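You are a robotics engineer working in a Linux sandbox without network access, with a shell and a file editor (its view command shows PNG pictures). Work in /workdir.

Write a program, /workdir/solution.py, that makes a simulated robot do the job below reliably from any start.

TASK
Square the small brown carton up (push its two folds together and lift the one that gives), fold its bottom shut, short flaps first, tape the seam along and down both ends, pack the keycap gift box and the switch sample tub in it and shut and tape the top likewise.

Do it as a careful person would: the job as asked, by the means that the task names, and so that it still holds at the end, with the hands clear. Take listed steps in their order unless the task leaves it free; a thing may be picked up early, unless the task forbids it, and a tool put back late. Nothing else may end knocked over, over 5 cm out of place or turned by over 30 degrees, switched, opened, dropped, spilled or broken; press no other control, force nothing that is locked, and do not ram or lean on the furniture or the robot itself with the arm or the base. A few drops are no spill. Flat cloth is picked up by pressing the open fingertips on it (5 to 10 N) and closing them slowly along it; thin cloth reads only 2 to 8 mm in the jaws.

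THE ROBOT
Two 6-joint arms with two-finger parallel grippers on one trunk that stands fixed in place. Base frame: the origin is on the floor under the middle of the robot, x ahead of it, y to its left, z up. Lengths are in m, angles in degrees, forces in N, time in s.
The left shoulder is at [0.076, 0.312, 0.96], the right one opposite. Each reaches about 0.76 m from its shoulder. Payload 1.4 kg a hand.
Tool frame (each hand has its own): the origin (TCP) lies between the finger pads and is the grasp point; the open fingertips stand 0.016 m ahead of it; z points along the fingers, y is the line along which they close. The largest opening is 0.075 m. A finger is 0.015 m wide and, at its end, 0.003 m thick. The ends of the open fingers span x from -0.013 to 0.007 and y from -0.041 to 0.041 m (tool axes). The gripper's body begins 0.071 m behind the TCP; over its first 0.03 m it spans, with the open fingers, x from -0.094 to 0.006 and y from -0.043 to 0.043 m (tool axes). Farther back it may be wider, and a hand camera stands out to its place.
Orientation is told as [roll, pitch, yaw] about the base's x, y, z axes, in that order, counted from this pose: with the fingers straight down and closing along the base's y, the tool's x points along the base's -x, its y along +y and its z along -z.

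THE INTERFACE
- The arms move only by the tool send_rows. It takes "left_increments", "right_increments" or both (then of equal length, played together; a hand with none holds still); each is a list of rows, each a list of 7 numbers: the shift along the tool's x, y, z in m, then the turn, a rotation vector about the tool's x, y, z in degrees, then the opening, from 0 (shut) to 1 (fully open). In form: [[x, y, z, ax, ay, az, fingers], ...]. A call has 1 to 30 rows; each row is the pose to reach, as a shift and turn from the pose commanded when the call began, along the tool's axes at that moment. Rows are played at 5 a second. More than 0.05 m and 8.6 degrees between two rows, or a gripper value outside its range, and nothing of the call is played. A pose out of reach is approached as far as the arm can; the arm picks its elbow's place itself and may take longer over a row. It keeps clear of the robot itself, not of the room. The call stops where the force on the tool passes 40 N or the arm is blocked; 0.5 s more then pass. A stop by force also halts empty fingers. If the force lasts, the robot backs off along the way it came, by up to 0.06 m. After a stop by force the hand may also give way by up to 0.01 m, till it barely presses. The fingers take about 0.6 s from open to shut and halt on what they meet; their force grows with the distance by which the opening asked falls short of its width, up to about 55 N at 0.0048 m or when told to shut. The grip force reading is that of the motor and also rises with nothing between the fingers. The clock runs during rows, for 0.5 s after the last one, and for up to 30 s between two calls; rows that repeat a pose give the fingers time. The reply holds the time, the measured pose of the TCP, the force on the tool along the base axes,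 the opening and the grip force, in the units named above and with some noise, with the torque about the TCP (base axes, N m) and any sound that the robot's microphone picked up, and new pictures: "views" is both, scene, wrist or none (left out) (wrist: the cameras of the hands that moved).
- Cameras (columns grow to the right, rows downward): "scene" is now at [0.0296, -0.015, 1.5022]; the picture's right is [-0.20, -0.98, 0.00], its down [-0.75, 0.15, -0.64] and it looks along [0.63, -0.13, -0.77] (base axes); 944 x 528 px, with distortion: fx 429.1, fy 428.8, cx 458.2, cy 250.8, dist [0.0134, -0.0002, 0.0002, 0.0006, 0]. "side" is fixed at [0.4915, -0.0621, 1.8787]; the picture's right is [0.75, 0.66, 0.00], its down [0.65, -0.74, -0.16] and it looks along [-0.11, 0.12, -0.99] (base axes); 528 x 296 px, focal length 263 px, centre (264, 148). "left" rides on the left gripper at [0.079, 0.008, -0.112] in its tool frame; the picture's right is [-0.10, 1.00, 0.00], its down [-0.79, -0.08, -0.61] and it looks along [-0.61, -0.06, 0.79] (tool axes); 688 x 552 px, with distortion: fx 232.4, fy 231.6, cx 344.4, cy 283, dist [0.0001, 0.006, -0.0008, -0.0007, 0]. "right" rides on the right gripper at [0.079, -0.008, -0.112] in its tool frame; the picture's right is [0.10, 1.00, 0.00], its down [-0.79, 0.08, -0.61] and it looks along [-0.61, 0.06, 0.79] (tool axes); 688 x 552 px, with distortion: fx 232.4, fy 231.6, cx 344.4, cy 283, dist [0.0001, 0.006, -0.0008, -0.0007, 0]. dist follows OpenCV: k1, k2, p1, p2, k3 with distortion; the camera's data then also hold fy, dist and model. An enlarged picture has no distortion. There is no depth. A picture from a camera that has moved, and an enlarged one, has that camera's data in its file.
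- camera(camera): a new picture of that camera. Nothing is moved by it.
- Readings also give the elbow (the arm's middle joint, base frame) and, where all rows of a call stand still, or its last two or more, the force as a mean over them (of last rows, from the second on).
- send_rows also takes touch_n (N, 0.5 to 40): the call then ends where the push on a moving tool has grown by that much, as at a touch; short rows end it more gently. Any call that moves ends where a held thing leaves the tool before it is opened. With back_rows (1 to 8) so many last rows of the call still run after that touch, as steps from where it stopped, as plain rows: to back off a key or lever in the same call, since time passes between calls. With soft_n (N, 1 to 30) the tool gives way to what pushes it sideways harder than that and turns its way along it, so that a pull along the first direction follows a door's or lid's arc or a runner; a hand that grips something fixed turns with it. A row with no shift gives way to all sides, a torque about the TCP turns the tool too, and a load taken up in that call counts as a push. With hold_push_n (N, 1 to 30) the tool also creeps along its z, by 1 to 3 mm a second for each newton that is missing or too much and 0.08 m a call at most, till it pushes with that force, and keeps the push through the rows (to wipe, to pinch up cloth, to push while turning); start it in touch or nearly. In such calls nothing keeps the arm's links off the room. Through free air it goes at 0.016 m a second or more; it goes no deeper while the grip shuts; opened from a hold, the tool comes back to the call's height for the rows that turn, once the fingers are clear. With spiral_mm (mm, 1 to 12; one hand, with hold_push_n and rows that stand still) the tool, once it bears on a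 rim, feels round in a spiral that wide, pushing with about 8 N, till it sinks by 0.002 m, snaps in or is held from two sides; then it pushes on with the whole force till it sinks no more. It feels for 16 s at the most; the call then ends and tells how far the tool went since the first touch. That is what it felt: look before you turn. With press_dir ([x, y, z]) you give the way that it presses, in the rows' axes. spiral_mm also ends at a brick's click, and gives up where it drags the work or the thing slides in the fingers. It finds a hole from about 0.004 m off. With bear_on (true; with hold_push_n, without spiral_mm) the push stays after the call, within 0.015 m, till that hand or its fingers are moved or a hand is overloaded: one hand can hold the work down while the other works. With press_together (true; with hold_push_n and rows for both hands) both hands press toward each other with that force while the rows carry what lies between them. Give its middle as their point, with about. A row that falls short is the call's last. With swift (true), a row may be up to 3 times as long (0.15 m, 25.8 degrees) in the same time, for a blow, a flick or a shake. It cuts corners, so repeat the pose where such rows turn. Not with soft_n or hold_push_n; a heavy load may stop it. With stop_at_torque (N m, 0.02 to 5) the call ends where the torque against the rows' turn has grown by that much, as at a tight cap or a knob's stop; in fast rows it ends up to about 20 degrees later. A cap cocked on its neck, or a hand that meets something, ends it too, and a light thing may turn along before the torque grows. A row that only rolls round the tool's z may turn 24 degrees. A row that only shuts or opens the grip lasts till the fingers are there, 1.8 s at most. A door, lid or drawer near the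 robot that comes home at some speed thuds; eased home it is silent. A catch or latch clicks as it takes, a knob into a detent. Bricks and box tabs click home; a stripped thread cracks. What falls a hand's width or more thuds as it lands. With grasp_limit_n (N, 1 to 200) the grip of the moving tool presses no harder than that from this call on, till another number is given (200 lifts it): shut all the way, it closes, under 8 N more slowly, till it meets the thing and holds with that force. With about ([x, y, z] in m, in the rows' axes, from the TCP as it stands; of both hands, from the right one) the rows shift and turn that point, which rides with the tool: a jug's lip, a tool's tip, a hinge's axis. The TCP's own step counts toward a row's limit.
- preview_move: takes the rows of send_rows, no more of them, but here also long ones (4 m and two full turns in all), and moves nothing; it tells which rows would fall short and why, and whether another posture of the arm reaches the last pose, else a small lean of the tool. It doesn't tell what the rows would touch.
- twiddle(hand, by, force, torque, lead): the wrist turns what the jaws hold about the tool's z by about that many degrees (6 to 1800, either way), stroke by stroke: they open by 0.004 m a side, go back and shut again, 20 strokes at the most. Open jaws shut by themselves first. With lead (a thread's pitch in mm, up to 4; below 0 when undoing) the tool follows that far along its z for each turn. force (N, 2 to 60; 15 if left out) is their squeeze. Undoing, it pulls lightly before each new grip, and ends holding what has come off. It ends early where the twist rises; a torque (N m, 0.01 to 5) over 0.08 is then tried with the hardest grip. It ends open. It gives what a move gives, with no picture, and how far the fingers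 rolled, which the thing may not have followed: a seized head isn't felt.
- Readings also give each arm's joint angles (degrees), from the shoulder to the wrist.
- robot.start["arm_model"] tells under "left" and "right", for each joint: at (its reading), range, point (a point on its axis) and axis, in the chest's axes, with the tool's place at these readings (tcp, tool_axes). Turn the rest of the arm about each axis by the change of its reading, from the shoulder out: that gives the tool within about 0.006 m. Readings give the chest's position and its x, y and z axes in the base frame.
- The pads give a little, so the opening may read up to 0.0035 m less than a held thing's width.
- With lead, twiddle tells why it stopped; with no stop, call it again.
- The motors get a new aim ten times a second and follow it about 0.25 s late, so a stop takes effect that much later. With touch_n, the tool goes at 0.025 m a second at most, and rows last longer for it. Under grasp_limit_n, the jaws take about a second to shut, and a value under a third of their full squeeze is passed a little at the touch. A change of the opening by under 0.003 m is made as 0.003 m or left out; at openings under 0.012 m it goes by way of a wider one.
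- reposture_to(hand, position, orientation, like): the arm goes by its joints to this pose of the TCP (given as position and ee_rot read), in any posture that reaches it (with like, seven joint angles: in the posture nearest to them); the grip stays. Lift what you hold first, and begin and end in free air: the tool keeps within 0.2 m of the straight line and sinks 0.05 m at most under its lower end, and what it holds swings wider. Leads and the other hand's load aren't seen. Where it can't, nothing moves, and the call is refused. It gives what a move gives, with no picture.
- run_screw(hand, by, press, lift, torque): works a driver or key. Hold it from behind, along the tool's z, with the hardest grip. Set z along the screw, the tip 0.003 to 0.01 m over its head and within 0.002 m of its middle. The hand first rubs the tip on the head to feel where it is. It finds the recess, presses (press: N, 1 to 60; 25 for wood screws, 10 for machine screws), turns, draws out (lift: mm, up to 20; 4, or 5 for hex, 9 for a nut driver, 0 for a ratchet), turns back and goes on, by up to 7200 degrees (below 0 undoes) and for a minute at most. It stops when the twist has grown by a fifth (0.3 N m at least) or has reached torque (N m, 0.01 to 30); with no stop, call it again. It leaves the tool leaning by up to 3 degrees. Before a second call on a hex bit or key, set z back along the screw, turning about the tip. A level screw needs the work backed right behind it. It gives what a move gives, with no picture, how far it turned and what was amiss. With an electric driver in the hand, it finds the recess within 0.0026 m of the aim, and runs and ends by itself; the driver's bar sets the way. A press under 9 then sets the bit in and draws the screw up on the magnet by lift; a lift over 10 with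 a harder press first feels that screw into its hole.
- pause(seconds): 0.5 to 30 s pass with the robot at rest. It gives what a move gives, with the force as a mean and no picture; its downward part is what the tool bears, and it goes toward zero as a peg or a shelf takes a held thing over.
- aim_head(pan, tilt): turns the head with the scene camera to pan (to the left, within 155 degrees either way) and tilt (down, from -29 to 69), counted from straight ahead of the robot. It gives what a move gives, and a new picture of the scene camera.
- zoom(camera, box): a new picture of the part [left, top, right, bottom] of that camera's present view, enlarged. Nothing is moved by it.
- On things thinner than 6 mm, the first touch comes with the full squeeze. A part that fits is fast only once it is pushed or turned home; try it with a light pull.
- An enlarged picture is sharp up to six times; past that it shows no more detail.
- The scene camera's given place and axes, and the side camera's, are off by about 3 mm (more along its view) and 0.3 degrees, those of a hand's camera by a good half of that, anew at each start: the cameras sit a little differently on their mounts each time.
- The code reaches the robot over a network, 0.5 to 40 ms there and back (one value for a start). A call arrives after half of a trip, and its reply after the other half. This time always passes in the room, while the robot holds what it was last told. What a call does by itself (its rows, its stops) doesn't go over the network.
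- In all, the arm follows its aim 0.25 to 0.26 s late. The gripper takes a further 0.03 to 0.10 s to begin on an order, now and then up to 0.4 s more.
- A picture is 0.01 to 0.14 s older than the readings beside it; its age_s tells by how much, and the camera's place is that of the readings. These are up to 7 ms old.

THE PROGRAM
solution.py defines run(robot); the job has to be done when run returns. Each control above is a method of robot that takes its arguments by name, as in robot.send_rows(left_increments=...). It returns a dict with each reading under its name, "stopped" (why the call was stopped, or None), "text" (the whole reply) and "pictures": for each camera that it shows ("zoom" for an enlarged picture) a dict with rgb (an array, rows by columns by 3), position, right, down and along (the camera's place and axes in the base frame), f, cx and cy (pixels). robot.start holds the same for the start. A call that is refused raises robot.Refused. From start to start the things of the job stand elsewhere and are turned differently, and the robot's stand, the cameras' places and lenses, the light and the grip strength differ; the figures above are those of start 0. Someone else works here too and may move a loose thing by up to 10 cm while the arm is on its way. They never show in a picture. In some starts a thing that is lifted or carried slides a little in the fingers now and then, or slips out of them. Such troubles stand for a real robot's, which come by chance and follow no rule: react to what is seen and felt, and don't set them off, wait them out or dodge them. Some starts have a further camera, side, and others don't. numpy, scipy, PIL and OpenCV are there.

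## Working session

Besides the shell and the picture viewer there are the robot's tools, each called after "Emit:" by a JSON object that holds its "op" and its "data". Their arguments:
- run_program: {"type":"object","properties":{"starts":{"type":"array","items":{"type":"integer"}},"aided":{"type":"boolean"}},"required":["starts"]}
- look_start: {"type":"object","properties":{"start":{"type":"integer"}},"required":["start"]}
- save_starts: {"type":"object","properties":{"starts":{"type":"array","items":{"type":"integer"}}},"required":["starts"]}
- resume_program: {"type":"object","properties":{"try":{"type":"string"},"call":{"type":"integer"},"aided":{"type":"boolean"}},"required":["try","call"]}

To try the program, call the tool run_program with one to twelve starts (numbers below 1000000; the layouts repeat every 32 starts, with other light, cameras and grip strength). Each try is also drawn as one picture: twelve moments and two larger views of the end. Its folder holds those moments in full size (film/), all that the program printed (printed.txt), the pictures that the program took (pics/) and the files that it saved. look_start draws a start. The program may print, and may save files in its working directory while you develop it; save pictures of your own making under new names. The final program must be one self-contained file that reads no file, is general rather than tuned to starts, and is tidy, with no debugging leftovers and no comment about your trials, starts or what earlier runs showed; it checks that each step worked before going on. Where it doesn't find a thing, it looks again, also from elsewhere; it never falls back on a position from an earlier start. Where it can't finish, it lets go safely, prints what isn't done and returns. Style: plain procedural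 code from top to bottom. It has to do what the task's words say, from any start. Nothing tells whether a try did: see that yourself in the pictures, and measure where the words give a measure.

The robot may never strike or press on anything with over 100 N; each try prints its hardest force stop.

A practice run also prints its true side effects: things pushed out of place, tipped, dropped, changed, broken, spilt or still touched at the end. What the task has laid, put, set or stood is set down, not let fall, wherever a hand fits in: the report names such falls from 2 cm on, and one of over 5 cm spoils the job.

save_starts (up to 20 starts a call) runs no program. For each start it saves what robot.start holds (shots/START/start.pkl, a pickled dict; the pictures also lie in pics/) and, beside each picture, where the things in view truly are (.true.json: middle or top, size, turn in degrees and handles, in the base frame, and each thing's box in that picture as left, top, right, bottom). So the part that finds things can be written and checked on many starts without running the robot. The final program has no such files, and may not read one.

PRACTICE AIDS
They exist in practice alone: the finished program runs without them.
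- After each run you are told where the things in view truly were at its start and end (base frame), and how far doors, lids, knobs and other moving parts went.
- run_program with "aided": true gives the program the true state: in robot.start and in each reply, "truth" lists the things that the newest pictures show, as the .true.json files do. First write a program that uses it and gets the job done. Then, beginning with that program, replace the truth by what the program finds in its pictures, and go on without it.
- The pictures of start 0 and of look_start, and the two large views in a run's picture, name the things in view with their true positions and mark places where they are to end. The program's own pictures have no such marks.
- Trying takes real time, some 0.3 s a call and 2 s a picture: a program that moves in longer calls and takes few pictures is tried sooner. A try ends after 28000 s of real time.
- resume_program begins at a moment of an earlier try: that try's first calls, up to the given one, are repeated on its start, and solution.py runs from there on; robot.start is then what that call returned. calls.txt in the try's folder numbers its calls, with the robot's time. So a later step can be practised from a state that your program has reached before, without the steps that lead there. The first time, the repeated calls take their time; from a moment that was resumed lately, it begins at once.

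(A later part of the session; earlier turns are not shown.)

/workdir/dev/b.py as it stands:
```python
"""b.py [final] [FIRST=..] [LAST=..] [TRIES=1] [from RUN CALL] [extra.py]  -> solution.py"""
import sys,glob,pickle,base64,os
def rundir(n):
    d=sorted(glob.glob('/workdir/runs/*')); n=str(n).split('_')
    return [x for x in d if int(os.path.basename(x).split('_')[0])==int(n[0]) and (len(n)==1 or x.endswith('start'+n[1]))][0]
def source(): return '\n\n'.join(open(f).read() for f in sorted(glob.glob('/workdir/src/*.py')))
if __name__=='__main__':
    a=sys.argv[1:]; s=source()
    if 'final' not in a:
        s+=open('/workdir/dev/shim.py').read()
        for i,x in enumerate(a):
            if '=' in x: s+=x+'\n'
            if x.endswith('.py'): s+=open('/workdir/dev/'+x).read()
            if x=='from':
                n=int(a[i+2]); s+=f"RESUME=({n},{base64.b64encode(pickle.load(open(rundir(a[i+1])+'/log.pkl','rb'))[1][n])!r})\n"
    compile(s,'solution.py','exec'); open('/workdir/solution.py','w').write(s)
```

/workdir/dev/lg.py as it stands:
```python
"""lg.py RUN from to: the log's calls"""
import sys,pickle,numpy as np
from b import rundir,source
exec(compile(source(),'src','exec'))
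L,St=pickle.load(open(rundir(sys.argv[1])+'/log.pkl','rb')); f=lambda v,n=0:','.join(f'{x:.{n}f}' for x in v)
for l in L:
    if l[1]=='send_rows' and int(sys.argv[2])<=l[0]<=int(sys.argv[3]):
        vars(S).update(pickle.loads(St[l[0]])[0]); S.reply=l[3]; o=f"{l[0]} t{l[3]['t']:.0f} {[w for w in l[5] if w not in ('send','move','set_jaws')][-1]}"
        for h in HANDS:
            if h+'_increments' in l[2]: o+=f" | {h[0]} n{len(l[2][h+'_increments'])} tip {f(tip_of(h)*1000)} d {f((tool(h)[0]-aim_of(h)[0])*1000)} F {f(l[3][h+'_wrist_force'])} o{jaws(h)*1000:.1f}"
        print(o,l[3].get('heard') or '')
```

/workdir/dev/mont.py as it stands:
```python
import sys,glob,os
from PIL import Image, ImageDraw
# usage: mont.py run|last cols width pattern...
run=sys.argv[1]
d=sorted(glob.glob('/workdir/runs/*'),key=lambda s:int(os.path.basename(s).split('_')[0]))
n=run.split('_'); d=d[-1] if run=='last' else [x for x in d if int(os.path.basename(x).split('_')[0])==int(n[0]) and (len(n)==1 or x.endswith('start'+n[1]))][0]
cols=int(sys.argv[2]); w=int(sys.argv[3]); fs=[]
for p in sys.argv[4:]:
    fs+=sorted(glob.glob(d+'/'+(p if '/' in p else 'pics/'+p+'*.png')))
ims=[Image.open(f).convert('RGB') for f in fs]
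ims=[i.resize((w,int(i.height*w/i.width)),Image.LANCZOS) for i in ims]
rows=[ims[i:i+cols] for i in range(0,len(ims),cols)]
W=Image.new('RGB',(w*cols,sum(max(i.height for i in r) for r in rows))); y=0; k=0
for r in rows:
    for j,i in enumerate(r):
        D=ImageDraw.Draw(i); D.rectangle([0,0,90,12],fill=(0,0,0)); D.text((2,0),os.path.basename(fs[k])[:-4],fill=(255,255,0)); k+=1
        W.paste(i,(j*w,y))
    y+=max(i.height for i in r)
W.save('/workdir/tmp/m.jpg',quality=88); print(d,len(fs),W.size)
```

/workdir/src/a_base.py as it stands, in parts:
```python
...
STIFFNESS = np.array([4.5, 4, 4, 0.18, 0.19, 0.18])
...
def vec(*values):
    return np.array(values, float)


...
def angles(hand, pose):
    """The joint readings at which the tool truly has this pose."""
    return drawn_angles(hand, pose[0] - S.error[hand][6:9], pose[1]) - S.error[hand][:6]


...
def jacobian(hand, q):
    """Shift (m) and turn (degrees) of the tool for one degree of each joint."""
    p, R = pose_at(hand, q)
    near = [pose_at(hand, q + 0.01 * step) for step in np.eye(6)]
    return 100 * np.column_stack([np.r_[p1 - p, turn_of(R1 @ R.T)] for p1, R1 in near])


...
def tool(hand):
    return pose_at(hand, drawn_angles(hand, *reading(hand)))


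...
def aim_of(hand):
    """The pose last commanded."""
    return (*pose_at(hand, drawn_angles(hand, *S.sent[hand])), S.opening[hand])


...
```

View /workdir/tmp/m.jpg

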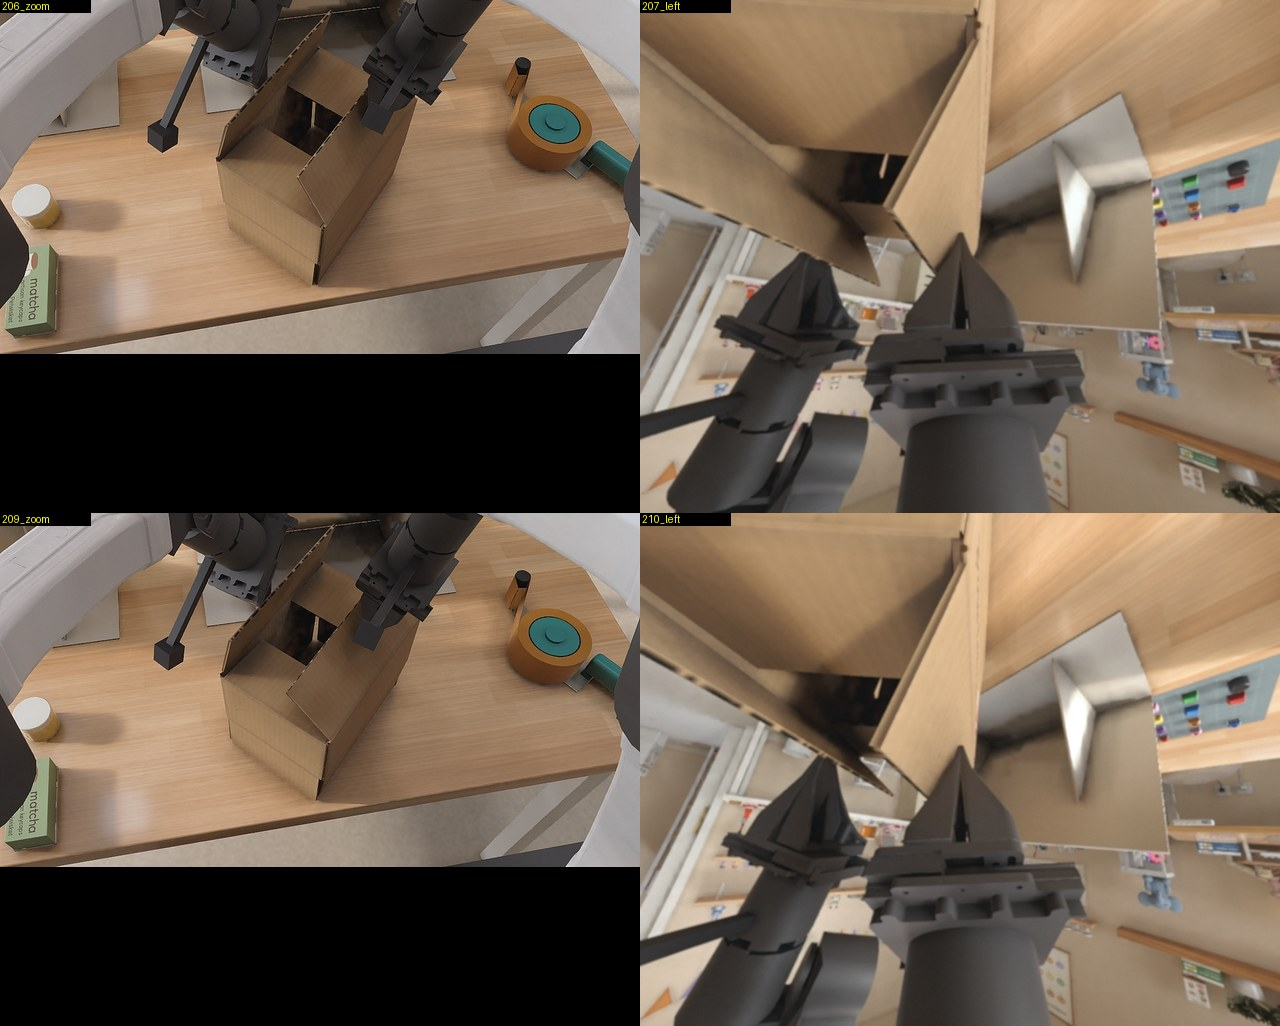

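```bash
cd /workdir/dev; python3 - <<'EOF'
s=open('lg.py').read()
s=s.replace("F {f(l[3][h+'_wrist_force'])}","F {f(l[3][h+'_wrist_force'])} E {f(est(h),1)}")
s=s.replace("for l in L:","""def est(h):
    q=angles(h,tool(h)); dq=angles(h,aim_of(h))-q; J=jacobian(h,q); r=0.016*tool(h)[1][:,2]
    A=J.T@np.vstack([np.degrees(np.eye(3)),np.cross(r,np.eye(3)).T])/STIFFNESS[:,None]; w=vec(3,3,3,1,1,1)
    return np.linalg.lstsq(A*w[:,None],dq*w,rcond=None)[0]
for l in L:""")
open('lg.py','w').write(s)
EOF
python3 lg.py 68_18 159 174 | cut -c1-200; python3 lg.py 67_18 104 130 | cut -c1-200; python3 lg.py 67_3 84 85;  python3 lg.py 67_0 104 118
```

```text
159 t321 fold_pair | l n2 tip 490,-57,968 d 1,0,-2 F -4,3,-2 E -0.3,0.6,1.1 o0.0 | r n2 tip 388,-201,971 d -1,-0,-0 F -3,-1,-2 E 0.1,0.0,-0.0 o0.0 
162 t322 fold_pair | l n2 tip 482,-63,970 d 3,3,0 F -4,5,-2 E -0.1,-1.1,-0.5 o0.0 | r n2 tip 396,-192,972 d -4,-2,-1 F -4,-1,-2 E 0.7,0.7,-0.1 o0.0 
165 t323 fold_pair | l n2 tip 478,-67,970 d 10,7,1 F 6,0,3 E -1.5,-2.6,-1.4 o0.0 | r n2 tip 402,-187,970 d -10,-6,-2 F -5,-4,-0 E 1.7,2.1,-1.4 o0.0 
168 t324 fold_pair | l n2 tip 475,-71,967 d 16,10,3 F -4,9,0 E -2.4,-4.1,-2.5 o0.0 | r n2 tip 406,-181,965 d -14,-8,-3 F -8,-5,2 E 2.4,3.3,-2.6 o0.0 
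171 t325 fold_pair | l n2 tip 474,-75,961 d 22,11,6 F 8,4,7 E -3.4,-4.8,-3.4 o0.0 | r n2 tip 410,-176,957 d -16,-9,-2 F -7,-6,2 E 3.0,3.7,-4.1 o0.0 
174 t326 fold_pair | l n2 tip 473,-79,951 d 26,10,6 F 8,5,7 E -4.5,-4.0,-2.9 o0.0 | r n2 tip 414,-172,947 d -15,-7,-1 F -5,-4,6 E 2.6,3.0,-3.5 o0.0 
104 t211 stand_up | l n5 tip 361,-78,906 d -0,-0,1 F -3,2,2 E 1.0,-0.9,-0.6 o60.2 
105 t216 shut_on | l n1 tip 362,-79,910 d 1,-1,5 F -1,-0,0 E -1.1,0.8,-0.5 o3.2 
106 t221 stand_up | l n22 tip 485,3,980 d -0,3,-0 F 5,-2,1 E -0.1,-1.2,-0.8 o3.2 
107 t222 lower | l n1 tip 485,2,975 d -0,2,-1 F 1,-1,-0 E -0.2,-0.8,-0.3 o3.2 
108 t222 lower | l n1 tip 485,2,969 d -0,2,-1 F 3,-2,-0 E -0.3,-0.7,0.0 o3.2 
109 t223 lower | l n1 tip 486,2,966 d 1,2,-0 F 1,0,-1 E -0.2,-1.0,-0.5 o3.2 
110 t224 lower | l n1 tip 486,2,960 d 1,2,-0 F 1,-0,1 E -0.2,-1.0,-0.5 o3.2 
111 t224 lower | l n1 tip 488,0,956 d 3,1,0 F -4,0,-1 E -0.7,-0.1,0.1 o3.2 
112 t225 lower | l n1 tip 488,-1,953 d 3,-0,2 F 4,-3,2 E -0.5,-0.4,-0.9 o3.2 
113 t226 lower | l n1 tip 488,-2,950 d 2,-1,4 F 1,0,7 E -0.1,-0.8,-2.0 o3.2 
114 t227 lower | l n1 tip 488,-2,949 d 3,-2,8 F 2,2,10 E 0.5,-1.8,-4.5 o3.2 
115 t228 lower | l n1 tip 486,-2,952 d 0,-1,4 F -4,3,-2 E 0.2,-0.5,-2.0 o3.2 
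116 t229 stand_up | l n5 tip 498,0,949 d 3,-1,2 F -7,1,-2 E -0.7,-0.4,-0.8 o3.2 
117 t230 release | l n1 tip 496,1,947 d 1,-1,1 F 0,1,0 E -0.5,0.1,-0.3 o37.2 
118 t232 stand_up | l n6 tip 480,51,1000 d 0,-1,-1 F -1,0,-1 E -0.3,0.9,1.4 o59.8 
119 t236 travel | l n16 tip 303,421,1005 d 0,0,0 F 2,2,0 E 0.0,-0.1,-0.3 o59.8 
122 t241 travel | l n14 tip 397,150,1012 d -1,-1,0 F 5,0,2 E 0.1,0.1,-0.0 o14.8 
123 t245 travel | r n16 tip 437,-163,1011 d 0,1,-1 F -1,-1,-1 E -0.1,-0.3,1.3 o0.0 
125 t247 fold_pair | l n3 tip 398,141,972 d -1,-0,0 F 2,-0,1 E 0.2,-0.2,-0.5 o0.0 | r n3 tip 434,-153,972 d -1,1,1 F 1,-0,2 E -0.0,-0.1,-0.3 o0.0 
126 t253 fold_pair | l n28 tip 404,80,872 d 5,-11,2 F 2,-5,1 E -0.1,2.8,-0.8 o0.0 | r n28 tip 425,-91,872 d 1,11,1 F 1,4,2 E 0.4,-2.7,-0.3 o0.0 
128 t267 fold_pair | l n12 tip 408,73,983 d 0,1,-1 F -1,-0,-2 E -0.2,0.0,0.7 o0.0 | r n12 tip 428,-84,985 d 1,2,1 F -5,-1,-2 E -0.1,0.1,-0.0 o0.0 
129 t271 travel | l n16 tip 303,421,1004 d -1,-0,0 F 2,1,0 E 0.0,-0.0,-0.2 o0.0 
130 t274 travel | r n16 tip 304,-421,1005 d 1,-0,1 F 2,-1,1 E -0.0,-0.2,-1.1 o0.0 
84 t175 stand_up | l n6 tip 330,-13,915 d -1,-1,3 F -2,2,2 E 7.7,-6.8,-5.5 o59.7 
85 t179 shut_on | l n1 tip 330,-12,912 d -1,1,-0 F 0,1,-1 E 5.6,-5.1,-4.0 o0.0 
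104 t217 stand_up | l n5 tip 359,-45,907 d -1,0,-1 F -2,1,1 E 4.2,-2.9,-1.9 o59.8 
105 t222 shut_on | l n1 tip 361,-48,915 d 2,-2,7 F 1,1,-2 E -0.9,0.7,-0.9 o3.1 
106 t227 stand_up | l n22 tip 492,35,980 d -1,2,-1 F -0,0,1 E -0.1,-0.7,-0.3 o3.1 
107 t228 lower | l n1 tip 492,35,974 d -0,2,-2 F -0,-1,-1 E -0.4,-0.4,0.4 o3.1 
108 t228 lower | l n1 tip 491,35,969 d -1,2,-2 F 1,0,0 E -0.3,-0.4,0.5 o3.1 
109 t229 lower | l n1 tip 493,34,965 d 1,1,-1 F -5,1,-2 E -0.6,-0.2,0.3 o3.1 
110 t230 lower | l n1 tip 495,32,962 d 2,-0,1 F 1,-0,1 E -0.6,-0.2,-0.3 o3.1 
111 t231 lower | l n1 tip 496,32,958 d 3,-1,2 F 2,-1,1 E -0.7,0.1,-0.3 o3.1 
112 t231 lower | l n1 tip 496,31,955 d 3,-2,4 F -2,0,4 E -0.2,-0.4,-1.7 o3.1 
113 t232 lower | l n1 tip 496,30,955 d 4,-3,9 F 3,1,10 E 0.5,-1.4,-4.1 o3.1 
114 t233 lower | l n1 tip 493,30,957 d 1,-2,3 F -4,1,-1 E -0.1,0.2,-1.3 o3.1 
115 t234 stand_up | l n5 tip 511,33,957 d 8,-2,5 F 8,-0,8 E -1.4,-0.4,-2.2 o3.1 
116 t235 release | l n1 tip 505,35,954 d 2,-1,2 F -1,-0,0 E -0.2,-0.3,-1.1 o37.1 
117 t237 stand_up | l n6 tip 482,85,1005 d 0,0,-2 F -0,0,-2 E -0.5,0.8,1.2 o60.2 
118 t241 travel | l n15 tip 304,422,1003 d 0,1,-1 F 1,0,-0 E -0.3,-0.2,2.3 o60.2 
```

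```bash
cd /workdir/dev; python3 mont.py 67_3 2 700 film/10* film/11*
```

```text
/workdir/runs/067_start3 2 (1400, 437)
```

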